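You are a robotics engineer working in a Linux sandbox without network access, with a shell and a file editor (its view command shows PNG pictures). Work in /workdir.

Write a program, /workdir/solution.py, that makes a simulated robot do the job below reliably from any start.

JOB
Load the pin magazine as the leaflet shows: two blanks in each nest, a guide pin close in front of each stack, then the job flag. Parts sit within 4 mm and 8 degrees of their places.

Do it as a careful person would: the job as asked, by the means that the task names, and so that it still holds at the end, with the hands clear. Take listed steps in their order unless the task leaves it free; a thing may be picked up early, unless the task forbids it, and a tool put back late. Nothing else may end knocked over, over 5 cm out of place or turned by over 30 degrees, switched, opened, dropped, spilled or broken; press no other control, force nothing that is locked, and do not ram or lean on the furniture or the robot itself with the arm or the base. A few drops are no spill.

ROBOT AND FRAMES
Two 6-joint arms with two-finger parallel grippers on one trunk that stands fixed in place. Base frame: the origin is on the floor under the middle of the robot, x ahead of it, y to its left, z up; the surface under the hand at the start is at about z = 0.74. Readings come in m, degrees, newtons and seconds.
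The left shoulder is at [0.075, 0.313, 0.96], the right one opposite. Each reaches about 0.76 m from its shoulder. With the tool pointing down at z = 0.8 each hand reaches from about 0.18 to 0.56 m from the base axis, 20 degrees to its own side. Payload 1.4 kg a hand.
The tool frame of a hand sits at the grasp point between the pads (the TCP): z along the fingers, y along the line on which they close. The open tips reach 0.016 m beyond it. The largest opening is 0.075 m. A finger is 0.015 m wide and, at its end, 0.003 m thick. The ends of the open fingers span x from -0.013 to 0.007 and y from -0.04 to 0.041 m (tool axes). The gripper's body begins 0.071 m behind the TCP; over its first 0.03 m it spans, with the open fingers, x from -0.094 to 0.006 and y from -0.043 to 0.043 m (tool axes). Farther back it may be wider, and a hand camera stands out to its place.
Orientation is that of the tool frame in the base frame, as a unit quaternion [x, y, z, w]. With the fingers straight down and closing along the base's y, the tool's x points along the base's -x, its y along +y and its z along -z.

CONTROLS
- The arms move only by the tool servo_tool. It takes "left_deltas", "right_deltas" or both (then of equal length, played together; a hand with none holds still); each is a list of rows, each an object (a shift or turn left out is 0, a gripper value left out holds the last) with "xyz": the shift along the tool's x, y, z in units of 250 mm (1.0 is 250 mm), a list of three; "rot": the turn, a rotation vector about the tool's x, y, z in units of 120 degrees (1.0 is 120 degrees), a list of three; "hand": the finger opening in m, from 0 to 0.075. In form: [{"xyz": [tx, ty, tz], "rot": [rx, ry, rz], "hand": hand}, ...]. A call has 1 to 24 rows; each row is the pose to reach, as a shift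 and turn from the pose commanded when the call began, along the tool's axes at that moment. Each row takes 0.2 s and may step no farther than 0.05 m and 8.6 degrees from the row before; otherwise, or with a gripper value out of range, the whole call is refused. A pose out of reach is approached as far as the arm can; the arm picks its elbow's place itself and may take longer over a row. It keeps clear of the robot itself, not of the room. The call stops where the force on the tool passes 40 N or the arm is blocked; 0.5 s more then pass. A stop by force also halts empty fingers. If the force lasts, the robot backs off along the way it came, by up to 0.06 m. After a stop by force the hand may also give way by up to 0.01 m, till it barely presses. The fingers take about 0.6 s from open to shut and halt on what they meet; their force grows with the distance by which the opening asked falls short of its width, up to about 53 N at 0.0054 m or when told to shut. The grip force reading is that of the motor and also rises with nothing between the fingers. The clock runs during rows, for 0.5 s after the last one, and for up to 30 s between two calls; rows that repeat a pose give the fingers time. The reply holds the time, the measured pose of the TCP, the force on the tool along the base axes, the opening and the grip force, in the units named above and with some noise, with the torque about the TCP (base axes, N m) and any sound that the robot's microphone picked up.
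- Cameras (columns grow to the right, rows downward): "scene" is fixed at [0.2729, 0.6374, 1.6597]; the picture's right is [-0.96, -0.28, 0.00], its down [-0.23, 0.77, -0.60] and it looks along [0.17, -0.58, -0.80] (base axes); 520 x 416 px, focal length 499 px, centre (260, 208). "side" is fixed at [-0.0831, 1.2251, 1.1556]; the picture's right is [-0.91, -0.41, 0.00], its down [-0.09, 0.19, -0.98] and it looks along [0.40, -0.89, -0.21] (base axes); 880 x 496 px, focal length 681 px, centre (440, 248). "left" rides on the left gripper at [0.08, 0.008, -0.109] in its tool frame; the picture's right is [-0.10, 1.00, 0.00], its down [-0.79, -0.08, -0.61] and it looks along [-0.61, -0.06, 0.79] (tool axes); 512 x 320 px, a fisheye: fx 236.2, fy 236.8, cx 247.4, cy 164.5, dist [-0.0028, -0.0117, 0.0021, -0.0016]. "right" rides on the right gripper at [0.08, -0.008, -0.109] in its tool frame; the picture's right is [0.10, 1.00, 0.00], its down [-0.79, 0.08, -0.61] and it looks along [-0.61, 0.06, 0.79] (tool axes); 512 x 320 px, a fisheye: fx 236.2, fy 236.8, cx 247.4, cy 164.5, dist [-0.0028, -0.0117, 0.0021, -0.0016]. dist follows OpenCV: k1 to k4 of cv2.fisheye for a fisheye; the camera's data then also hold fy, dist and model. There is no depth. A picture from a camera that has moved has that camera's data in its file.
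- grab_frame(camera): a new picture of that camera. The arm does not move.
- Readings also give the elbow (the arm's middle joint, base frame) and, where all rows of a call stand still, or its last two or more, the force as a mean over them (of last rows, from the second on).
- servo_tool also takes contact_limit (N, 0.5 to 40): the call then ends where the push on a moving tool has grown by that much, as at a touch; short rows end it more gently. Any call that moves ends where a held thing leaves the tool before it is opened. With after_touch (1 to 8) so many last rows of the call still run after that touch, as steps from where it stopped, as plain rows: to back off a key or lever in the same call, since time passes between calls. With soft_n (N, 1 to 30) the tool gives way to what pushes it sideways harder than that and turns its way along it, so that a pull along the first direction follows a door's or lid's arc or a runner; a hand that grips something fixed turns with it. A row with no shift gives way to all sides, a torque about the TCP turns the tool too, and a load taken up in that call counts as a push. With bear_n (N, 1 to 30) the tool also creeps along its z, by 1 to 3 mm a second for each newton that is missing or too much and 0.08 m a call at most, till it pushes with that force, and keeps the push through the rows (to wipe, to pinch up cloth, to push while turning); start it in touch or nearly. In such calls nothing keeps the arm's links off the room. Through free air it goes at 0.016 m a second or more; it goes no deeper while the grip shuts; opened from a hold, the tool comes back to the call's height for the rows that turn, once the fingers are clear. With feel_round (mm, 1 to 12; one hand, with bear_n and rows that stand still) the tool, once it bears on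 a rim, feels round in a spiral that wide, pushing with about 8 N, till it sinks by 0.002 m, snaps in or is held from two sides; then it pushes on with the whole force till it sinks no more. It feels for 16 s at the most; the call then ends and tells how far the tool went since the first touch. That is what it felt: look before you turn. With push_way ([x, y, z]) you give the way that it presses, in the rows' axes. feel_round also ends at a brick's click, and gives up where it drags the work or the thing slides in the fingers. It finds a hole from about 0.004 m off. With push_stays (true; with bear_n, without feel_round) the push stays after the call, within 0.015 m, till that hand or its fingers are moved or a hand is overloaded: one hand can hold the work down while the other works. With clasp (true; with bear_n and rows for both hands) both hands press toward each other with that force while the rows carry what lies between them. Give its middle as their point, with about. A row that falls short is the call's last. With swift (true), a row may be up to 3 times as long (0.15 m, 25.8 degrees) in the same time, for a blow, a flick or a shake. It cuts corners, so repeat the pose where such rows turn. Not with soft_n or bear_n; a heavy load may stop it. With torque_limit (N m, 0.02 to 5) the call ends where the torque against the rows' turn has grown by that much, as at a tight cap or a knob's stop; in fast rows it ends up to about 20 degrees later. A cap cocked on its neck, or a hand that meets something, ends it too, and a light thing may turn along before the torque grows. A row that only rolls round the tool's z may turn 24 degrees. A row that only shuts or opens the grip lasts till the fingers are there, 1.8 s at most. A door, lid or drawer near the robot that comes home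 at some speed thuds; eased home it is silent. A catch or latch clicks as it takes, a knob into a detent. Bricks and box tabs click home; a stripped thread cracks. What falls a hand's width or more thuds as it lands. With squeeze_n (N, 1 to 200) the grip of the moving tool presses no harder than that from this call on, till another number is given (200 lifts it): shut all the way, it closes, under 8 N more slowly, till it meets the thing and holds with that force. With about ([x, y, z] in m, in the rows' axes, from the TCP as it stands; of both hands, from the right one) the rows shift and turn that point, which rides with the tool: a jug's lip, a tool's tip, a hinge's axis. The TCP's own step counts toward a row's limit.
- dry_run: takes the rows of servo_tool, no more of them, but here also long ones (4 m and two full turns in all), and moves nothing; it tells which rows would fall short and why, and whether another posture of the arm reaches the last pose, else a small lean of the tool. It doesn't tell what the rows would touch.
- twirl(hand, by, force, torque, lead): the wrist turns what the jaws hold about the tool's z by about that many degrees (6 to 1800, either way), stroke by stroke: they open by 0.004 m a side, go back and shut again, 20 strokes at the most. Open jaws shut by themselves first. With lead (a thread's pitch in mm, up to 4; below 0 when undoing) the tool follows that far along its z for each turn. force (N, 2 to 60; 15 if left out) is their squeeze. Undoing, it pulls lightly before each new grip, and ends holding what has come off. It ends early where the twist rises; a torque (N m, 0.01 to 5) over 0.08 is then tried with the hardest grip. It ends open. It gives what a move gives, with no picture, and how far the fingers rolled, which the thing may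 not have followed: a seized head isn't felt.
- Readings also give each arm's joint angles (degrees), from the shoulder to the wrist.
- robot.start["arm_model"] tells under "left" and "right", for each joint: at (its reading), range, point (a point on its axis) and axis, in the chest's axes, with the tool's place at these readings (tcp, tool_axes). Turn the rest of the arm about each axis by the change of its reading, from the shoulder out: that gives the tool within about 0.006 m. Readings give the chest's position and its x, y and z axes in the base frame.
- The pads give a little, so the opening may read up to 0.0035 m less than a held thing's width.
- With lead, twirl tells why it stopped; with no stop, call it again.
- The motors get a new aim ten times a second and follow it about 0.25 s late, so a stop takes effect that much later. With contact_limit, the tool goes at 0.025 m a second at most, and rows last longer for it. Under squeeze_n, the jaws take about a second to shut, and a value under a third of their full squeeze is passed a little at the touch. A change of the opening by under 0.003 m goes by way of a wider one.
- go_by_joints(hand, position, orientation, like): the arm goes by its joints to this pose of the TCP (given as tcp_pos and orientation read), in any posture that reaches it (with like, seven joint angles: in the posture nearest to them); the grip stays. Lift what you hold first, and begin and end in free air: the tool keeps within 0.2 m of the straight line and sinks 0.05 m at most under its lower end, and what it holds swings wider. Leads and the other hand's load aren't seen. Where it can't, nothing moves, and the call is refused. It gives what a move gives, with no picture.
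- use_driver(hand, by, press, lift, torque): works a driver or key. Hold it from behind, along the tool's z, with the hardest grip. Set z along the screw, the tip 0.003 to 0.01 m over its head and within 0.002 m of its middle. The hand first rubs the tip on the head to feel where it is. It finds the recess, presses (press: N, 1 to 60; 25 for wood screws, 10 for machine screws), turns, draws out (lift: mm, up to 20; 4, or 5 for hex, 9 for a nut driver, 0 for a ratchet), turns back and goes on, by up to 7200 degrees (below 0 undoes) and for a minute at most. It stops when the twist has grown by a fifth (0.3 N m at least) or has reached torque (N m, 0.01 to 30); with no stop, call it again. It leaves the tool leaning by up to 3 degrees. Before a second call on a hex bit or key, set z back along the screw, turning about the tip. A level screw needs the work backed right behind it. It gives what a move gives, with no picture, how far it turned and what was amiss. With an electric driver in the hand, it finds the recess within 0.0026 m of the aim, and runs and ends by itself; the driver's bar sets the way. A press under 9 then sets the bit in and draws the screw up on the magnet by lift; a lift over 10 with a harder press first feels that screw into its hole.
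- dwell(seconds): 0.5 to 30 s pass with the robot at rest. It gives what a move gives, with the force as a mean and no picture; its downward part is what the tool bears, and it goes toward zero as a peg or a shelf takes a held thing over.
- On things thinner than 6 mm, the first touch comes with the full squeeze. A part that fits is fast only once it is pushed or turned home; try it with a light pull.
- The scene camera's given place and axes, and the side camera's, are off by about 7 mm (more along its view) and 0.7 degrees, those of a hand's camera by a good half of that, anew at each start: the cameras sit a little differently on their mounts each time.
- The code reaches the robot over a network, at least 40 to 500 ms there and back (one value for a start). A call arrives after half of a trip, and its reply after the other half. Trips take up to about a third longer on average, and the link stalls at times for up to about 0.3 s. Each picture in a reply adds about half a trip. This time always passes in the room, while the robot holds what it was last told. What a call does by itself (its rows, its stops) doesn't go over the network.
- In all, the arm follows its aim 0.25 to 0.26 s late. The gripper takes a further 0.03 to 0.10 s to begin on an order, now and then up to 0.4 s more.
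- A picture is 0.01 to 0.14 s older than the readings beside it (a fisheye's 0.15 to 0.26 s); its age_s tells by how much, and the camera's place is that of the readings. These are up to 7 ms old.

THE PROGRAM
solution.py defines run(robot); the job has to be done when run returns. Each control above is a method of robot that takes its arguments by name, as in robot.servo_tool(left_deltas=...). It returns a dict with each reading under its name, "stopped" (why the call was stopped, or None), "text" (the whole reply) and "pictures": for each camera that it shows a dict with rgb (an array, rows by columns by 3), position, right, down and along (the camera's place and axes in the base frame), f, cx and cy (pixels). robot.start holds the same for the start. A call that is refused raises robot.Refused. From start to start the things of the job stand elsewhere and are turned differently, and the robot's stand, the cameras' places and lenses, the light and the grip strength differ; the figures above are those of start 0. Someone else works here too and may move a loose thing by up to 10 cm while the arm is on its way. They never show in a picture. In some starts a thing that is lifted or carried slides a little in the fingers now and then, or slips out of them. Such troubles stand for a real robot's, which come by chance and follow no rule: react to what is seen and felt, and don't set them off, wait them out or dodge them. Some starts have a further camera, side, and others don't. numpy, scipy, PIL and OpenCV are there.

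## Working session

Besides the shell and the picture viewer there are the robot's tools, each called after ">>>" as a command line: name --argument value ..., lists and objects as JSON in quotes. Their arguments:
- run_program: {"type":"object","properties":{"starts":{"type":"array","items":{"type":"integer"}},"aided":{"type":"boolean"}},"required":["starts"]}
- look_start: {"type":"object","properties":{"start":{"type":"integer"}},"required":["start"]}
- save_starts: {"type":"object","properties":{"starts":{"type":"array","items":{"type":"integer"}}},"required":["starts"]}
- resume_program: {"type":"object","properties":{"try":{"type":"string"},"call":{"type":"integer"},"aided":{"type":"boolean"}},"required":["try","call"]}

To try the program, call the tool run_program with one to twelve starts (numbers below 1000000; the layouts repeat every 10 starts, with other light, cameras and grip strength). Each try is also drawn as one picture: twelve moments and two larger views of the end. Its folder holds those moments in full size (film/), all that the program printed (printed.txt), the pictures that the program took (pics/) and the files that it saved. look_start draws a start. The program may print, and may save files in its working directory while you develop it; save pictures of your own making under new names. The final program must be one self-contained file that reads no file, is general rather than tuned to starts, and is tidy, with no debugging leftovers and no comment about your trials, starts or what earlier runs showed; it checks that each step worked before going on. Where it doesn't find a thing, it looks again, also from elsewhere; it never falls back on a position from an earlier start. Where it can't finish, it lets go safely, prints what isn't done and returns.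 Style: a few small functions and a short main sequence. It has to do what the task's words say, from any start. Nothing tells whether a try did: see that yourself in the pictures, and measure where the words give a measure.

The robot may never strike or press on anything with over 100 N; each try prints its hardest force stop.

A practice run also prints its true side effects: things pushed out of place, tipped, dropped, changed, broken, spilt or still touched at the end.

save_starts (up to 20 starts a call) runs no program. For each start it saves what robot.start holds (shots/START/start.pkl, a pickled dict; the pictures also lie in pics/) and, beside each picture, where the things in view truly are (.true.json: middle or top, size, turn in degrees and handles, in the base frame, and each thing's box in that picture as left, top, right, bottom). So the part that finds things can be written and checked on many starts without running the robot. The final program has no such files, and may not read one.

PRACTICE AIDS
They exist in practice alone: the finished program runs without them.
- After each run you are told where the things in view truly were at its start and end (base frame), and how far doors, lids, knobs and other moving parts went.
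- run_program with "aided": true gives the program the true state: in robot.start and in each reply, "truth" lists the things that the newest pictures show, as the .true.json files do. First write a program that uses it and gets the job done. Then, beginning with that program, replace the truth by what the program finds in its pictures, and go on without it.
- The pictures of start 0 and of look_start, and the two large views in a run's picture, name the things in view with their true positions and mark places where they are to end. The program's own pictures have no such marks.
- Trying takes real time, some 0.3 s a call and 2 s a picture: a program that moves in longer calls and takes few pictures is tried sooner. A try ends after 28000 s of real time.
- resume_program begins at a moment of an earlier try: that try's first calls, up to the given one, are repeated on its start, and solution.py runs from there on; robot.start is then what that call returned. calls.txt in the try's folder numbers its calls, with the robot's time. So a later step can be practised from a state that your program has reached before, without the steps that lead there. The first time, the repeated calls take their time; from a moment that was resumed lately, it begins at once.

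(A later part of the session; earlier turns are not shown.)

```bash
cd /workdir && grep -h -E "TRIAL|SETB|MOVE|Error" runs/025_start*/out.txt | sed 's/  */ /g; s/\[ /[/g' | cut -c1-100
```

```text
[29] MOVE the guide pin of nest 4 right 0.2 pitch 45 spin -10 tip [-1.4 0. 70. ] off [0. 0. 6.]
[54] TRIAL gui 0 0 2 [-0.1 0.2 -2.2] [-7.3] [0. 0.4 1.1] [-13.8] 45.6
[67] TRIAL gui 1.5 0 2 [0.1 2.3 0.1] [-7.5] [1.6 0.7 0.6] [-12.3] 45.4
[76] TRIAL gui -1.5 0 2 [-0. 0.4 -2.1] [-3.3] [0.6 -0.8 0.6] [-11.9] 45.5
[87] TRIAL gui 0 1.5 2 [-1.2 2.2 0. ] [-2.4] [0.3 -1. 3.6] [-12.9] 45.7
[99] TRIAL gui 0 -1.5 2 [1.1 2.9 -0.7] [-5.6] [2. 0. 1.1] [-10.8] 45.7
[113] TRIAL gui 1.5 0 3 [0.8 5.6 0.5] [0.5] [-0.2 -0.4 4.5] [0.6] 46.4
[125] TRIAL gui 0 1.5 3 [-1.5 0.8 -0.8] [-10.3] [0.9 0.9 0.2] [-15.] 46.8
[145] TRIAL gui 0 0 2 [0.1 3.4 0.5] [0.4] [-1.7 -0.6 2.6] [-1.5] 45.9
[148] MOVE the guide pin of nest 3 left 0.2 pitch 45 spin -60 tip [-1.4 0. 70. ] off [0. 0. 6.]
[174] TRIAL gui 0 0 2 [-0.3 0.3 -3. ] [-6.2] [0. -2.1 1.5] [-12.9] 45.6
[190] TRIAL gui 1.5 0 2 [2.3 2. -0.5] [-8.8] [-2.1 1.4 0.3] [-11.4] 45.4
[204] TRIAL gui -1.5 0 2 [-0.6 -0.6 -1.8] [-3.3] [-2.4 1.1 0.1] [-2.8] 45.4
[217] TRIAL gui 0 1.5 2 [1.8 3. 5.4] [-3.9] [1.7 -1.2 1.2] [-7.8] 45.3
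[234] TRIAL gui 0 -1.5 2 [1.4 1.3 1.2] [-4.3] [-2.6 2.2 -0.1] [-10.8] 45.2
[244] TRIAL gui 1.5 0 3 [2.4 1.5 -0. ] [-7.8] [-1.4 1.3 0.5] [-13.1] 45.4
[255] TRIAL gui 0 1.5 3 [-0.5 0.9 0.6] [-2.9] [-2. -0.1 2.7] [-8.1] 45.6
[267] TRIAL gui 0 0 2 [3.4 2.6 4.6] [-2.4] [-0.3 1.7 0.6] [-9.1] 45.2
[270] MOVE the job flag left 0.3 pitch 45 spin -90 tip [-0. -1.4 46. ] off [0. 0. 0.]
[307] TRIAL job 0 0 2 [1.4 1. 0.8] [-3.1] [-2.5 2.5 0.5] [-14.4] 45.5
[321] TRIAL job 1.5 0 2 [-0.6 1.1 -3. ] [-11.3] [-3.4 4.8 -0.3] [-17.] 45.6
[337] TRIAL job -1.5 0 2 [-0. 0.1 -2.6] [-5.8] [2.1 -0.7 1.6] [-16.] 45.6
[352] TRIAL job 0 1.5 2 [-2.5 -0. -1. ] [-1.8] [-1.2 1.6 1.5] [-15.8] 45.7
[363] TRIAL job 0 -1.5 2 [-0.1 1. -5.3] [-5.3] [-0.3 0.7 0.7] [-18.3] 45.7
[380] TRIAL job 1.5 0 3 [0.9 1.3 -1.4] [-3.3] [0.1 0.5 2.5] [-13.8] 45.8
[391] TRIAL job 0 1.5 3 [-1.3 0.1 0.9] [-1.4] [0.1 -0.1 2.8] [-14.3] 45.7
[410] TRIAL job 0 0 2 [-0.3 1.1 -3.5] [-6.4] [3.3 -3.2 0. ] [-14.2] 45.9
[29] MOVE the guide pin of nest 4 left 0.0 pitch 35 spin 20 tip [-2.6 0. 70. ] off [0. 0. 6.]
[57] TRIAL gui 0 0 2 [-1. 1. -2.3] [-3.4] [2.1 -1.4 -0.7] [-11.] 35.3
[68] TRIAL gui 1.5 0 2 [-0. 0.8 -3. ] [-5.6] [0.7 -2.8 -0.5] [-11.7] 35.7
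[78] TRIAL gui -1.5 0 2 [0.1 -0.3 -4.5] [-5.6] [1.2 -1.7 -0.6] [-11.7] 35.9
[90] TRIAL gui 0 1.5 2 [-1.5 0.6 -2.4] [-4.5] [1.2 -2.4 -0.3] [-11.8] 35.8
[100] TRIAL gui 0 -1.5 2 [0.2 0.9 -3.4] [-5.7] [0.5 1.5 -1. ] [-12.3] 36.0
[109] TRIAL gui 1.5 0 3 [-1. 4.1 -1.1] [-1.2] [-1.7 1.8 4.2] [-0.6] 36.0
[119] TRIAL gui 0 1.5 3 [-2.1 3.3 -1.1] [-1.2] [-0.4 1.1 4.7] [-0.8] 36.1
[129] TRIAL gui 0 0 2 [-0.2 1.6 -2.3] [-3.5] [0.4 -1.3 0.3] [-4.1] 36.0
[132] MOVE the guide pin of nest 3 left 0.0 pitch 35 spin 20 tip [-2.6 0. 70. ] off [0. 0. 6.]
[156] TRIAL gui 0 0 2 [-0.6 1.4 -2.2] [-7.] [0.4 -0.4 1.8] [-11.3] 35.2
[170] TRIAL gui 1.5 0 2 [0. 0.8 -2.9] [-8.5] [-2.3 0.7 -0.5] [-11.3] 35.7
[179] TRIAL gui -1.5 0 2 [-0.7 1.3 -1.3] [-3.6] [-0.3 1. 1.7] [-3.9] 35.9
[192] TRIAL gui 0 1.5 2 [-1.8 1.5 0.3] [-5.3] [-1.9 1.4 -0.6] [-8.9] 36.0
[204] TRIAL gui 0 -1.5 2 [1. 1. -1.4] [-4.3] [2.1 -0.9 1.6] [-10.6] 36.1
[215] TRIAL gui 1.5 0 3 [-0.5 2.4 -2.4] [-9.5] [-1.4 1.9 1. ] [-12.4] 36.2
[225] TRIAL gui 0 1.5 3 [-1.8 -0.2 -2.6] [-4.4] [1.1 -1.8 1. ] [-10.9] 36.2
[234] TRIAL gui 0 0 2 [-0.6 0.7 -1.9] [-3.5] [-0.4 0. 2. ] [-10.1] 36.3
[237] MOVE the job flag left 0.1 pitch 24 spin -90 tip [-0. -3.6 46. ] off [0. 0. 0.]
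[261] TRIAL job 0 0 2 [-1.4 0.4 -2.4] [-6.4] [1.4 -0.4 1.2] [-15.6] 24.9
[275] TRIAL job 1.5 0 2 [-0.6 2.8 -1.1] [-1.3] [2.2 -1.3 1.8] [-11.2] 25.6
[285] TRIAL job -1.5 0 2 [-0.2 -0.4 -3.6] [-4.5] [1.5 -1.9 -0.7] [-14.4] 25.8
[295] TRIAL job 0 1.5 2 [-1.6 1.1 -1.2] [-7.1] [0.1 -0.6 0.8] [-14.4] 25.9
[306] TRIAL job 0 -1.5 2 [0.7 1.1 -0.4] [-6.3] [0.5 0.8 1.4] [-15.2] 25.9
[320] TRIAL job 1.5 0 3 [-0.1 1.9 -0.7] [-5.9] [-1.4 0.4 1.2] [-15.] 25.9
[330] TRIAL job 0 1.5 3 [-2.1 1.6 -0.6] [-3.6] [-2.9 1.7 1.5] [-14.7] 25.8
[339] TRIAL job 0 0 2 [-1.5 0.4 -0.3] [-3.5] [-2.8 2.9 0.7] [-14.4] 25.9
```

```bash
cd /workdir && ls && wc -l src/* && cat src/5_job.py
```

```text
L1.py
build.py
dbg.py
dev.py
ed.py
fits.pkl
fits2.pkl
kin.py
lay.py
lg.sh
lib0.py
lib1.py
mont.py
mont2.py
obs.pkl
ov.py
pas.py
pics
rp.py
runs
seen.pkl
sheet.py
shots
solution.py
src
src_v1
src_v2
src_v3
st.py
start0
t1.py
t10.py
t11.py
t12.py
t13.py
t14.py
t15.py
t16.py
t17.py
t18.py
t19.py
t2.py
t20.py
t21.py
t22.py
t23.py
t24.py
t25.py
t26.py
t3.py
t4.py
t5.py
t6.py
t7.py
t8.py
t9.py
tf.py
tf2.py
tf3.py
th.py
tm.py
tp.py
tp2.py
tq.py
tq2.py
ts.py
v
vis0.py
vis1.py
x1.py
x2.py
x3.py
z.py
zm.py
  308 src/1_geometry.py
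  509 src/2_vision.py
  247 src/3_arm.py
  197 src/4_plan.py
  345 src/5_job.py
 1606 total

# ---------------------------------------------------------------- the job

TRIES = 12
# Views of the magazine: how far along it, from what distance, at what pitch and swing of the hand.
BEARINGS = ((0, 0.34, 15, 0), (0, 0.3, 40, 0), (0.08, 0.26, 25, 35), (-0.08, 0.26, 25, -35))
# Views of the table: the bearing from the left arm's base, the distance from it and the pitch of the hand.
SWEEP = ((-25, 0.5, 15), (10, 0.5, 15), (-5, 0.64, 30), (-50, 0.42, 5), (40, 0.42, 5), (-5, 0.36, 0))
# Aims for a hole, in mm ahead of the hand: under load the foot of a pin skates away from it.
PECKS = (-0.8, -2.3, 0.7, -3.8, 2.2)


def tool_for(move, front, lift, ahead=0):
    """The tool's pose that holds the part some mm in front of its end, above it and ahead of the hand."""
    tool = move.end @ inv(move.part.local)
    shift = np.array([0, -front, lift]) + ahead * np.cross(tool[:3, 1], UP)
    return move.seat.parent.pose @ shifted(tool, shift * MM)


class Loader:
    def __init__(self, robot):
        self.scene = Scene(robot)
        self.arms = [Arm(self.scene, side) for side in ("left", "right")]
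        self.troubles = (Setback, robot.Refused)
        self.tries = Counter()

    @property
    def held(self):
        return [arm.held for arm in self.arms if arm.held]

    def attempt(self, step, *arguments):
        try:
            step(*arguments)
        except self.troubles as trouble:
            DBG("SETBACK", step.__name__, trouble)  #D
            print(f"Setback: {trouble}.")
            return False
        return True

    def make_way(self, arm=None):
        for other in self.arms:
            if other is not arm:
                other.park()

    def look(self, arm, *wanted, again=True):
        """Take a picture with a hand and sight what it shows; tells whether the wanted things were found."""
        scene, view = self.scene, arm.view()
        near = sorted(scene.bodies, key=lambda body: norm(place_of(body.pose) - place_of(arm.pose)))
        wanted = [body for body in wanted if body.shape]
        loose = [body for body in near if body in wanted or body.parent is scene.table]
        found = {body: scene.track(view, body, body in loose, 0.5 if body in wanted else 0.8)
                 for body in dict.fromkeys([scene.magazine, scene.rack, *wanted, *near[:7]]) if body in near}
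        lost = [body for body in loose if body.misses >= 2 and body not in self.held]
        if any(body.parent is scene.rack for body in lost) and not found[scene.rack]:
            lost = [scene.rack]
        for body in lost:
            DBG("LOST", body.shape.name)  #D
            body.lose()
        gone = [body.shape.name for body in wanted if body not in scene.bodies]
        scene.survey(view)
        if gone:
            raise Setback(f"the {gone[0]} is not where it was")
        DBG("look", arm.side, DBG.true(scene, wanted[0]) if wanted else "", "F", arm.force)  #D
        if again and any(found[body] is False for body in wanted):
            scene.belief.widen(arm.slack, 3 * SLACK)
            return self.look(arm, *wanted, again=False)
        return all(found[body] for body in wanted)

    def look_at(self, arm, point, distance, pitch, swing=0, wanted=()):
        self.make_way(arm)
        arm.face(point, distance, pitch * DEG, swing * DEG)
        self.look(arm, *wanted)

    def visit(self, body, swing=0):
        """Look with the nearer hand at where a body is, or last was."""
        point = level(place_of(body.pose)) + (TABLE + 0.03) * UP
        arm = min(self.arms, key=lambda arm: norm(point - arm.linkage.base))
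        pitch = np.interp(norm(level(point) - arm.linkage.base), (0.35, 0.7), (0, 35))
        self.attempt(self.look_at, arm, point, 0.28, pitch, swing, [body] * (body in self.scene.bodies))

    def look_from_afar(self):
        scene = self.scene
        self.make_way()
        for name in scene.cameras:
            view = scene.fixed_view(name)
            for body in scene.bodies:
                scene.sight(view, body, 0.75)
            scene.survey(view)
        DBG("survey", len(scene.missing))  #D

    def search(self, wanted):
        """Look for wanted things that are missing: where they last were, all over the table, and from afar."""
        for swing, body in product((0, 35, -35), wanted):
            if not body.parent and body.pose[2, 3] > 0:
                self.visit(body, swing)
        for views, arm in product((SWEEP[:2], SWEEP[2:]), self.arms):
            for angle, distance, pitch in views:
                if not all(body.parent for body in wanted):
                    base = arm.linkage.base
                    point = base + distance * heading(np.sign(base[1]) * angle * DEG) + TABLE * UP
                    self.attempt(self.look_at, arm, point, 0.32, pitch)
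        if not all(body.parent for body in wanted):
            self.look_from_afar()

    def get_bearings(self):
        """Find the things, and learn the errors of each arm from several views of the magazine."""
        magazine = self.scene.magazine
        self.look_from_afar()
        for arm, (along, distance, pitch, swing) in product(self.arms, BEARINGS):
            self.search([magazine])
            if not magazine.parent:
                raise Setback("the magazine is nowhere to be seen")
            self.attempt(self.look_at, arm, place_of(magazine.pose @ frame((along, 0, 0.03))), distance, pitch, swing)
            if not swing:
                arm.sight_fingers(arm.view())
        self.search(self.scene.things)

    def home_in(self, arm, wanted, goal_now, tolerance, point=PAD):
        """Creep and look by turns until a picture confirms that the tool is at the goal."""
        for _ in range(4):
            arm.settle(goal_now(), tolerance, point)
            seen = self.look(arm, *wanted)
            off = norm(apply(goal_now() - arm.pose, point[None])[0, :2])
            if seen and off < 1.6 * tolerance:
                return
        if off > 3 * tolerance:
            raise Setback(f"the {arm.side} hand stays {off / MM:.0f} mm off its goal")

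    def check_room(self, move, tool, gap):
        points, skip = jaw_points(move.part.shape, move.grip, gap), stack_of(self.scene, move.part)
        if self.scene.clearance(tool, points, skip) < -2 * MM:
            raise Setback("something is in the hand's way")

    def approach(self, arm, part, goal_now, opening):
        """Bring the opened hand to a pose just over a part, and make sure that the part is there."""
        arm.cross_to(goal_now())
        arm.grip(opening)
        self.look(arm, part)
        arm.line(goal_now())
        if not self.look(arm, part):
            part.lose()
            raise Setback(f"the {part.shape.name} does not show clearly")

    def grasp(self, move):
        arm, part, grip = move.arm, move.part, move.grip
        part.put(part.parent, move.start, 0.6 * looseness(part, move.start))
        width, gap = width_of(part.shape, grip), RELEASE_GAP if move.slides else PICK_GAP
        top = apply(part.pose, shape_points(part.shape))[:, 2].max()
        over = (top - apply(part.pose @ grip, TIP_CORNERS)[:, 2].min() + 14 * MM) * UP
        self.approach(arm, part, lambda: shifted(part.pose @ grip, over), width + gap)
        self.check_room(move, part.pose @ grip, gap)
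        arm.settle(shifted(part.pose @ grip, over), gap / 7)
        arm.line(part.pose @ grip, 0.01)
        self.home_in(arm, [part], lambda: part.pose @ grip, 1.2 * MM)
        arm.grip(0)
        DBG("closed", arm.opening, arm.force)  #D
        if not 0.8 * width - 2 * MM < arm.opening < width + 2 * MM:
            shut = arm.opening
            arm.grip(width + gap)
            raise Setback(f"the fingers shut to {shut / MM:.0f} mm on a {part.shape.name}")
        play = twist_of(inv(arm.pose) @ part.pose @ grip) * [1, 0, 1, 0, 1, 0]
        part.put(arm, frame(play[:3], play[3:]) @ inv(grip), spread((1.2, 0.5, 1.2), (0.4, 0.8, 0.4)))
        arm.load = part.shape.weight

    def bring(self, move, stand_off, hover):
        """Carry the part through the air till it hovers just in front of its seat."""
        arm, wanted = move.arm, [move.part, move.seat.parent]
        arm.line(shifted(arm.pose, 35 * MM * UP), 0.007)
        arm.cross_to(tool_for(move, stand_off, hover))
        self.look(arm, *wanted)
        if not self.scene.is_free(move.seat):
            raise Setback("something is in the part's way")
        arm.line(tool_for(move, stand_off, hover + 8), 0.015)
        self.look(arm, *wanted)
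        arm.line(tool_for(move, stand_off / 4, hover + 2), 0.008)

    def line_up(self, move, tolerance, *offsets):
        self.home_in(move.arm, [move.part, move.seat.parent], lambda: tool_for(move, *offsets), tolerance,
                     place_of(move.part.local))

    def set_down(self, move):
        """Lower the part with a small push backward, so that a blank lies against its fixed pins."""
        if move.slides:
            move.arm.line(tool_for(move, 1.5, 3), 0.005, free=False)
        else:
            self.bring(move, 20, 3)
        self.line_up(move, MM, 1.5, 3)
        move.arm.line(tool_for(move, -2, 1), 0.002, free=False)
        move.arm.load = 0
        move.arm.line(tool_for(move, -2, -1), 0.002, free=False)

    def insert(self, move):
        """Lower a pin or the flag into its hole; if it catches on the rim, lift it and aim a little aside."""
        arm, part, plate = move.arm, move.part, move.seat.parent
        hover = PLATE + 5 - move.end[2, 3] / MM
        self.bring(move, 8, hover)
        for ahead in PECKS:
            self.line_up(move, 0.8 * MM, 0.3, hover, ahead)
            arm.line(tool_for(move, 0.3, 0, ahead / 2), 0.003, free=False)
            self.look(arm, part, plate)
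            DBG("depth", ahead, place_of(inv(plate.pose @ move.seat.pose) @ part.pose) / MM + [0, 0, HOLE_FLOOR - PLATE])  #D
            if (inv(plate.pose) @ part.pose)[2, 3] < (PLATE - 6.5) * MM:
                return
            arm.line(tool_for(move, 0.3, hover + 2), 0.005, free=False)
            self.scene.belief.widen(part.slot, spread(0, (0, 2, 0)))
            self.look(arm, part, plate)
        raise Setback(f"the {part.shape.name} does not go into its hole")

    def let_go(self, move):
        arm, part, seat = move.arm, move.part, move.seat
        stands = is_blank(part.shape) and not is_lying(seat.pose)
        rest = shifted(seat.pose, stands * level(place_of(inv(seat.parent.pose) @ part.pose - seat.pose)))
        width = width_of(part.shape, inv(part.local))
        part.put(seat.parent, rest, 0.6 * looseness(seat, rest) + in_hole(seat) * spread(2.5 * UP, 0))
        arm.grip(width + RELEASE_GAP)
        arm.load = 0
        arm.line(shifted(arm.pose, 0.04 * UP - 4 * MM * seat.parent.pose[:3, 1]), 0.008)
        self.look(arm, part)

    def carry(self, move):
        DBG("MOVE", move.seat.name, move.arm.side, round(move.cost, 1), "slide" * move.slides, "pitch", round(np.degrees(np.arccos(-move.grip[2, 2]))), "spin", round(wrapped(bearing(move.end[:3, 1]) - np.pi) / DEG), "tip", apply(move.grip, TIP[None])[0] * 1e3, "off", place_of(move.end - move.seat.pose) * 1e3)  #D
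        self.make_way(move.arm)
        if not move.arm.held:
            self.grasp(move)
        if in_hole(move.seat):
            self.insert(move)
        else:
            self.set_down(move)
        self.let_go(move)

    def nudge(self, move):
        arm, part = move.arm, move.part
        DBG("MOVE nudge", arm.side, round(move.cost, 1), "pitch", round(np.degrees(np.arccos(-move.start[2, 2]))), "roll", round(np.degrees(np.arcsin(move.start[2, 1]))), place_of(move.end - part.pose) / MM)  #D

        def start(lift=0.0):
            return shifted(move.start, place_of(part.pose) + lift * UP)

        self.make_way(arm)
        self.approach(arm, part, lambda: start(0.03), WIDEST)
        arm.settle(start(0.03), 3 * MM, tries=3)
        arm.line(start(), 0.005)
        arm.settle(start(), 2 * MM, tries=3)
        arm.follow(arm.angles + move.sweep, free=False)
        arm.line(shifted(arm.pose, 0.04 * UP), 0.008)
        part.put(None, move.end, 0)
        self.look(arm)
        self.search([part])
        DBG("nudged", place_of(part.pose - move.end) / MM)  #D

    def parts_for(self, seat):
        """The parts to choose from: what is held, what is nearly in place, what is astray, or the spare ones."""
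        scene = self.scene
        if self.held or scene.occupant(seat)[0]:
            return self.held or [scene.occupant(seat)[0]]
        seated = [scene.occupant(other)[0] for other in scene.seats]
        spare = [body for body in scene.bodies if body.shape is seat.shape and body not in seated]
        astray = [body for body in spare if is_lying(body.pose)
                  or body.parent is not scene.rack and body.pose[2, 3] > TABLE + 3 * MM]
        if not spare or not scene.magazine.parent:
            raise Setback(f"no {seat.shape.name} is in sight" if scene.magazine.parent else "the magazine is gone")
        return astray[:1] or spare

    def moves_for(self, parts, seat):
        scene = self.scene
        there = scene.occupant(seat)[0] if seat else None
        if parts == [there] and is_blank(seat.shape):
            return [slides(scene, self.arms, there, seat)]
        fits = seat and parts[0].shape is seat.shape and there in (None, parts[0])
        return carries(scene, self.arms, parts, seat if fits else None)

    def work_on(self, seat):
        """Make one move toward filling a seat; without a seat, put aside what is held."""
        DBG.states[DBG.n] = dump_state(self)  #D
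        variety = 0.5 * max(self.tries[seat.name] - 3, 0) if seat else 2
        parts = self.parts_for(seat)
        move = cheapest(self.moves_for(parts, seat), self.scene.belief.random, variety)
        if not move:
            for part in [] if self.held else parts:
                self.visit(part)
            raise Setback(f"no grip brings a {parts[0].shape.name} to its place")
        if isinstance(move, Nudge):
            self.nudge(move)
        else:
            self.carry(move)

    def recover(self):
        """After a setback, feel what is still held and look for what is missing."""
        for part in self.held:
            arm = part.parent
            if not self.attempt(arm.grip, 0) and arm.opening < EMPTY:
                part.lose()
        self.search(self.scene.things)

    def open_seats(self, current=None):
        """The seats whose part is not in place; the current one is judged more strictly at first."""
        return [seat for seat in self.scene.seats if self.scene.occupant(seat)[1]
                > (min(0.4 + 0.1 * self.tries[seat.name], 0.9) if seat is current else 0.9)]

    def inspect(self):
        """Look over the loaded magazine with both hands; a part that neither finds counts as missing."""
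        scene = self.scene
        parts = [body for body in scene.bodies if body.shape.tip_heights]
        for body in parts:
            body.misses = 0
        for arm in self.arms:
            self.make_way(arm)
            arm.face(place_of(scene.magazine.pose) + 0.05 * UP, 0.28, 25 * DEG)
            view = arm.view()
            for body in scene.bodies:
                scene.track(view, body, False)
            DBG("inspect", [body.misses for body in parts])  #D
        for body in parts:
            DBG("final", body.shape.name, DBG.true(scene, body))  #D
            if body.misses == len(self.arms):
                body.lose()

    def load(self):
        seat = None
        while seats := self.open_seats(seat):
            seat = seats[0]
            self.tries[seat.name] += 1
            if self.tries[seat.name] > TRIES:
                return
            if not self.attempt(self.work_on, seat):
                self.attempt(self.recover)
            if not self.open_seats(seat):
                self.attempt(self.inspect)

    def finish(self):
        """Put down what is held, clear the hands away and report."""
        for _ in range(2):
            if self.held and not self.attempt(self.work_on, None):
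                self.attempt(self.recover)
        for part, spot in zip(self.held, free_spots(self.scene, self.arms, 1)):
            self.attempt(part.parent.lay_down, spot)
        self.attempt(self.make_way)
        left = [seat.name for seat in self.open_seats()]
        print(f"Not done: {', '.join(left)}." if left else "The magazine is loaded.")


def run(robot):
    loader = Loader(robot)
    if loader.attempt(loader.get_bearings):
        loader.load()
    loader.finish()
```

```bash
cd /workdir && cat src/3_arm.py && cat x2.py && cat build.py
```

```text
# ---------------------------------------------------------------- arms

JOINTS = [0, 1, 3, 4, 5, 6]
FRICTION = np.array([0.25, 0.78, 0.42, 0.4, 0.34, 0.4]) * DEG
STIFFNESS = np.array([80, 80, 80, 10, 10, 10])  # N m / rad
OWN_LOAD = 0.5  # N of the hand's weight that the motors don't make up for
SLACK = np.array([0.1, 0.15, 0.15, 0.25, 0.25, 0.25]) * DEG
BACKLASH, STEP_NOISE, STAND_TILT = 0.13 * DEG, 0.08 * DEG, -0.9 * DEG
JOINT_CHOICES = np.array(list(product((0, 1), repeat=6)))
EMPTY = 5 * MM
SAFE_HEIGHT, SAFE_RADIUS = TABLE + 0.125, 0.57


def pose_gap(goal, pose):
    """Shift and turn from a pose to the goal, along the base axes."""
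    turn = goal[..., :3, :3] @ np.swapaxes(pose[..., :3, :3], -1, -2)
    return np.concatenate([place_of(goal) - place_of(pose), turn_of(turn)], -1)


def steps_between(start, end, stride):
    """Evenly spaced poses after start and up to end, none more than one servo row apart."""
    shift, turn = twist_of(inv(start) @ end).reshape(2, 3)
    count = 1 + int(max(norm(shift) / stride, norm(turn) / (8 * DEG)))
    shares = np.arange(1, count + 1)[:, None] / count
    return start @ frame(shares * shift, shares * turn)


class Linkage:
    """The kinematics of one arm."""

    def __init__(self, start, side):
        model = {key: np.array(value, float) for key, value in start["arm_model"][side].items()}
        chest = frame(start["chest position"], turn_of(np.array(start["chest axes"]).T))
        self.tool = chest @ frame(model["tcp"], turn_of(model["tool_axes"].T))
        self.points, self.axes = apply(chest, model["point"][JOINTS]), unit(model["axis"][JOINTS]) @ chest[:3, :3].T
        self.zero, self.base = model["at"][JOINTS] * DEG, level(self.points[0])
        self.low = (model["range"][JOINTS, 0] + [5, 5, 27, 4, 5, 5]) * DEG  # a straighter elbow is unsteady
        self.high = (model["range"][JOINTS, 1] - [5, 5, 15, 4, 5, 5]) * DEG
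        self.screws = np.zeros((6, 4, 4))
        self.screws[:, :3, :3] = np.cross(np.eye(3), self.axes[:, None])
        self.screws[:, :3, 3] = np.cross(self.points, self.axes)

    def links(self, angles):
        turn = (angles - self.zero)[..., None, None]
        links = np.eye(4) + np.sin(turn) * self.screws + (1 - np.cos(turn)) * (self.screws @ self.screws)
        for i in range(1, 6):
            links[..., i, :, :] = links[..., i - 1, :, :] @ links[..., i, :, :]
        return links

    def forward(self, angles):
        return self.links(angles)[..., 5, :, :] @ self.tool

    def jacobian(self, angles):
        links = self.links(angles)
        axes = (links[..., :3, :3] @ self.axes[..., None])[..., 0]
        levers = place_of(links[..., 5:, :, :] @ self.tool) - apply(links, self.points[:, None])[..., 0, :]
        return np.swapaxes(np.concatenate([np.cross(axes, levers), axes], -1), -1, -2)

    def limited(self, angles):
        return np.clip(angles, self.low, self.high)

    def facing(self, goals):
        """A relaxed posture turned toward each goal."""
        swing = wrapped(bearing(place_of(goals) - self.base) - bearing(self.points[3] - self.base))
        relaxed = np.r_[self.zero[0], np.array([30, 90, 45, 90, 0]) * DEG]
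        return relaxed + np.multiply.outer(swing * self.axes[0, 2], np.eye(6)[0])

    def inverse(self, goals, angles, error):
        """Readings that bring the tool nearest to the goals, place before turn, if the joints are off by error."""
        for lever in np.r_[np.geomspace(0.3, 0.05, 10), [0.05] * 4]:
            weights = np.repeat([1, lever], 3)[:, None]
            gap = weights * pose_gap(goals, self.forward(angles + error))[..., None]
            slopes = np.swapaxes(weights * self.jacobian(angles + error), -1, -2)
            damping = (1e-6 + 0.2 * (gap ** 2).sum(-2, keepdims=True)) * np.eye(6)
            for _ in range(2):
                step = np.linalg.solve(slopes @ np.swapaxes(slopes, -1, -2) + damping, slopes @ gap)[..., 0]
                slopes = slopes * np.where(step > 0, angles < self.high, angles > self.low)[..., None]
            angles = self.limited(angles + step)
        return angles


class Arm:
    """One arm with its camera. Its pose is where the tool is believed to be, not where it is read."""

    shape = None

    def __init__(self, scene, side):
        self.scene, self.side, self.robot, self.belief = scene, side, scene.robot, scene.belief
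        self.linkage = Linkage(self.robot.start, side)
        self.stand = Body(self.belief, None, None, frame(self.linkage.points[0], STAND_TILT * Y),
                          spread((8, 3, 2.5), (0.2, 0.4, 0)))
        self.offset = self.belief.add(np.array([0.7, 0.9, 0.7, 2.2, 2.3, 2.7]) * DEG)
        self.sag = self.belief.add(np.array([0, 1, 0.8, 1, 1.5, 0]) * DEG)
        self.slack = self.belief.add(SLACK)
        self.slots = np.r_[self.stand.slot, self.offset, self.sag, self.slack]
        self.angles, self.lash, self.droop, self.load = self.linkage.zero, 0.0, np.zeros(6), 0.0
        self.read(self.robot.start)
        self.aim, self.was_stopped = self.linkage.forward(self.angles), False
        mount = inv(self.aim) @ camera_pose(self.robot.start["pictures"][side])
        self.camera = Body(self.belief, None, self, mount, spread((3, 3, 6), 0.4))

    def read(self, reply):
        angles = np.array(reply[f"{self.side}_joint angles"])[JOINTS] * DEG
        slopes = self.linkage.jacobian(angles)[:3]
        gap = reply[f"{self.side}_tcp_pos"] - place_of(self.linkage.forward(angles))
        angles += slopes.T @ np.linalg.solve(slopes @ slopes.T + 0.003 * np.eye(3), gap)
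        change = angles - self.angles
        self.belief.forget(self.slack, SLACK, np.exp(-0.01 - norm(change) / (25 * DEG)))
        self.lash = np.clip(self.lash - change[0], -BACKLASH, BACKLASH)
        self.angles, self.levers, self.opening = angles, slopes[2], reply[f"{self.side}_opening"]
        self.force = np.array(reply[f"{self.side}_ft_force"])  #D

    @property
    def error(self):
        mean = self.belief.mean
        return mean[self.offset] + mean[self.sag] * self.levers + mean[self.slack] + self.lash * np.eye(6)[0]

    @property
    def pose(self):
        return self.poses_at(self.angles)

    @property
    def held(self):
        return next((body for body in self.scene.bodies if body.parent is self), None)

    @property
    def drift(self):
        return self.stand.pose @ frame(-self.linkage.points[0])

    def poses_at(self, angles):
        return self.drift @ self.linkage.forward(angles + self.error)

    def solve(self, goals, near=None):
        near = self.linkage.facing(goals) if near is None else near
        return self.linkage.inverse(inv(self.drift) @ goals, near, self.error)

    def view(self):
        return View(self.robot.grab_frame(camera=self.side)["pictures"][self.side], self.camera, self.opening)

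    def send(self, aims, **hand):
        for first in range(0, len(aims), 24):
            chunk = np.array(aims[first:first + 24])
            rows = [{"xyz": (step[:3] / 0.25).tolist(), "rot": (step[3:] / (120 * DEG)).tolist(), **hand}
                    for step in twist_of(inv(self.aim) @ chunk)]
            reply = self.robot.servo_tool(**{f"{self.side}_deltas": rows})
            self.read(reply)
            self.aim = chunk[-1]
            if reply["stopped"] or "out of reach" in reply["text"]:
                self.aim, self.was_stopped = self.linkage.forward(self.angles), True
                raise Setback(f"the {self.side} arm stopped: {reply['stopped'] or 'out of reach'}")
            if self.held and self.opening < EMPTY:
                raise Setback(f"the {self.held.shape.name} is no longer between the fingers")

    def renew_aim(self):
        """After a stop the commanded pose is known only roughly, so command one outright."""
        self.was_stopped = False
        self.read(self.robot.go_by_joints(
            hand=self.side, position=place_of(self.aim).tolist(), like=np.insert(self.angles / DEG, 2, 0).tolist(),
            orientation=Rotation.from_matrix(self.aim[:3, :3]).as_quat().tolist()))

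    def grip(self, opening):
        self.send([self.aim] * 3, hand=float(np.clip(opening, 0, WIDEST)))

    def follow(self, path, free=True, push=0):
        """Pass through rows of joint readings, leading each joint by its friction and droop; push is in N, down."""
        ways = np.tanh(np.diff(np.vstack([self.angles, path]), axis=0) / (0.05 * DEG))
        aims = [self.aim]
        lift = (OWN_LOAD + self.load - push) * self.linkage.jacobian(path)[:, 2] / STIFFNESS
        led = np.maximum(path + lift + self.droop + FRICTION * ways, self.linkage.low - 2.2 * DEG)
        for aim in self.linkage.forward(led):
            aims += list(steps_between(aims[-1], aim, 0.048))
        self.send(aims[1:] + aims[-1:] * 2)
        DBG.moves.append((self.side, DBG.n, free, path[-1], self.droop + lift[-1], ways[-1], self.angles, bool(self.held)))  #D
        if free:
            self.droop = np.clip(self.droop + 0.45 * (path[-1] - self.angles), -1.5 * DEG, 1.5 * DEG)

    def line(self, goal, stride=0.02, free=True, push=0):
        path = [self.angles]
        for pose in steps_between(self.pose, goal, stride):
            path.append(self.solve(pose, path[-1]))
        self.follow(np.array(path[1:]), free, push)

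    def settle(self, goal, tolerance, point=PAD, tries=8):
        """Creep until a point of the tool is where the goal has it, moving as few joints as will do."""
        weights = np.array([1, 1, 0.6, 0.04, 0.04, 0.02])
        for _ in range(tries):
            gap = weights * pose_gap(goal @ frame(point), self.pose @ frame(point))
            DBG.line.append(f"({norm(gap) * 1e3:.1f})")  #D
            if norm(gap[:3]) < tolerance and norm(gap[3:]) < max(tolerance, MM):
                return True
            slopes = self.linkage.jacobian(self.angles + self.error)
            slopes[:3] += np.cross(slopes[3:].T, self.pose[:3, :3] @ point).T
            choices = weights[:, None] * slopes * JOINT_CHOICES[1:, None]
            steps = self.linkage.limited(self.angles + np.linalg.pinv(choices) @ gap) - self.angles
            left = gap - np.einsum("nij,nj->ni", choices, steps)
            cost = (left ** 2).sum(1) + STEP_NOISE ** 2 * (choices ** 2).sum((1, 2)) + 1e-4 * (steps ** 2).sum(1)
            self.follow(self.angles + steps[[cost.argmin()]])
        return False

    def raised(self, poses):
        """The poses lifted till the hand and its load are above all things."""
        points = hand_points(self.opening)
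        if self.held:
            points = np.vstack([points, apply(self.held.local, shape_points(self.held.shape))])
        return shifted(poses, np.maximum(SAFE_HEIGHT - apply(poses, points)[..., 2:].min(-2), 0) * UP)

    def cross_to(self, goal):
        """Rise, and swing to a pose straight above the goal with the hand drawn in."""
        above = self.raised(self.pose)
        if above[2, 3] > self.pose[2, 3] + 5 * MM:
            self.line(above)
        if self.was_stopped:
            self.renew_aim()
        end = self.solve(self.raised(goal), self.solve(goal))
        path = np.linspace(self.angles, end, 3 + int(abs(end - self.angles).max() / (5 * DEG)))
        poses = self.raised(self.poses_at(path))
        out = level(place_of(poses)) - self.linkage.base
        swung = np.minimum(abs(bearing(out) - bearing(out[0])), abs(bearing(out) - bearing(out[-1])))
        inward = np.clip(norm(out, axis=1) - SAFE_RADIUS, 0, swung)
        self.follow(self.solve(shifted(poses, -inward[:, None] * unit(out)), path)[1:])

    def park(self):
        out = np.sign(self.linkage.base[1]) * 80 * DEG
        goal = shifted(hand_turn(out, 15 * DEG), self.linkage.base + 0.27 * heading(out) + 0.98 * UP)
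        if norm(place_of(goal) - place_of(self.pose)) > 0.06:
            self.cross_to(goal)

    def face(self, point, distance, pitch, swing=0.0):
        """Bring the camera to look at a point from above the things."""
        turn = hand_turn(bearing(point - self.linkage.base) + swing, pitch)
        sighted = place_of(self.camera.local) + distance * unit(np.array([-0.35, 0, 0.94]))
        self.cross_to(shifted(turn, point - turn[:3, :3] @ sighted))

    def lay_down(self, spot):
        """Lower what is held onto the table as it sits in the fingers, and let go."""
        part, turn = self.held, hand_turn(bearing(spot - self.linkage.base), 25 * DEG)
        points = apply(turn, np.vstack([TIP_CORNERS, apply(part.local, shape_points(part.shape))]))
        goal = shifted(turn, spot - points[points[:, 2].argmin()])
        self.cross_to(goal)
        self.line(goal, 0.01, free=False)
        part.lose()
        self.grip(WIDEST)

    def sight_fingers(self, view):
        return match(view, self, lambda: fingers_outline(self.opening), 0.6)

def _insert(self, move):
    arm, part, plate = move.arm, move.part, move.seat.parent
    rim=PLATE - move.end[2, 3] / MM; hover=rim+5
    self.bring(move, 8, hover)
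    def foot():
        self.look(arm, part, plate); return place_of(inv(plate.pose @ move.seat.pose) @ part.pose) / MM + [0, 0, HOLE_FLOOR - PLATE]
    for k,(ahead,aside,push) in enumerate(((0,0,2),(1.5,0,2),(-1.5,0,2),(0,1.5,2),(0,-1.5,2),(1.5,0,3),(0,1.5,3),(0,0,2))):
        t=move.end@inv(part.local); m=move._replace(end=shifted(move.end,aside*MM*level(t[:3,1])))
        if k:
            arm.line(tool_for(m,0,hover+2),.005,free=False); self.scene.belief.widen(part.slot, spread(0, (0, 1, 0))); self.look(arm,part,plate)
        self.line_up(m,.8*MM,0,hover,ahead)
        arm.line(tool_for(m,0,rim-4,ahead),.003,free=False); a=foot()
        arm.line(tool_for(m,0,rim-4,ahead),free=False,push=push); b=foot(); F=arm.force
        arm.line(tool_for(move,0,0),.003,free=False); c=foot()
        DBG('TRIAL',part.shape.name[:3],ahead,aside,push,a,b[2:],F,c[2:],round(np.degrees(np.arccos(-part.local[2,2])),1))
Loader.insert=_insert
def run(robot):
    L=Loader(robot); L.get_bearings()
    for seat in [L.scene.seats[i] for i in (9,11,12)]:
        L.attempt(L.work_on,seat) or L.attempt(L.recover)
    L.finish()
import glob,sys
src=''.join(open(f).read() for f in sorted(glob.glob('/workdir/src/*.py')))
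dev=src+'\n'+open('/workdir/dbg.py').read()
open('/workdir/dev.py','w').write(dev)
mode=sys.argv[1] if len(sys.argv)>1 else 'none'
if mode=='final':
    open('/workdir/solution.py','w').write(''.join(l for l in src.splitlines(True) if not l.rstrip().endswith('#D')).rstrip()+'\n')
elif mode!='none':
    extra=open(mode).read() if mode!='dev' else ''
    open('/workdir/solution.py','w').write(dev+extra+'''
_run=run
def run(robot):
    import contextlib,traceback
    r=Recorder(robot); t=_tm.process_time()
    with open('out.txt','w') as f, contextlib.redirect_stdout(f):
        try: _run(r)
        except Exception: print(traceback.format_exc())
        finally: DBG('cpu',round(_tm.process_time()-t)); r.save()
    print(''.join(l for l in open('out.txt') if not l.startswith(('[','      see')))[-600:])
''')
```

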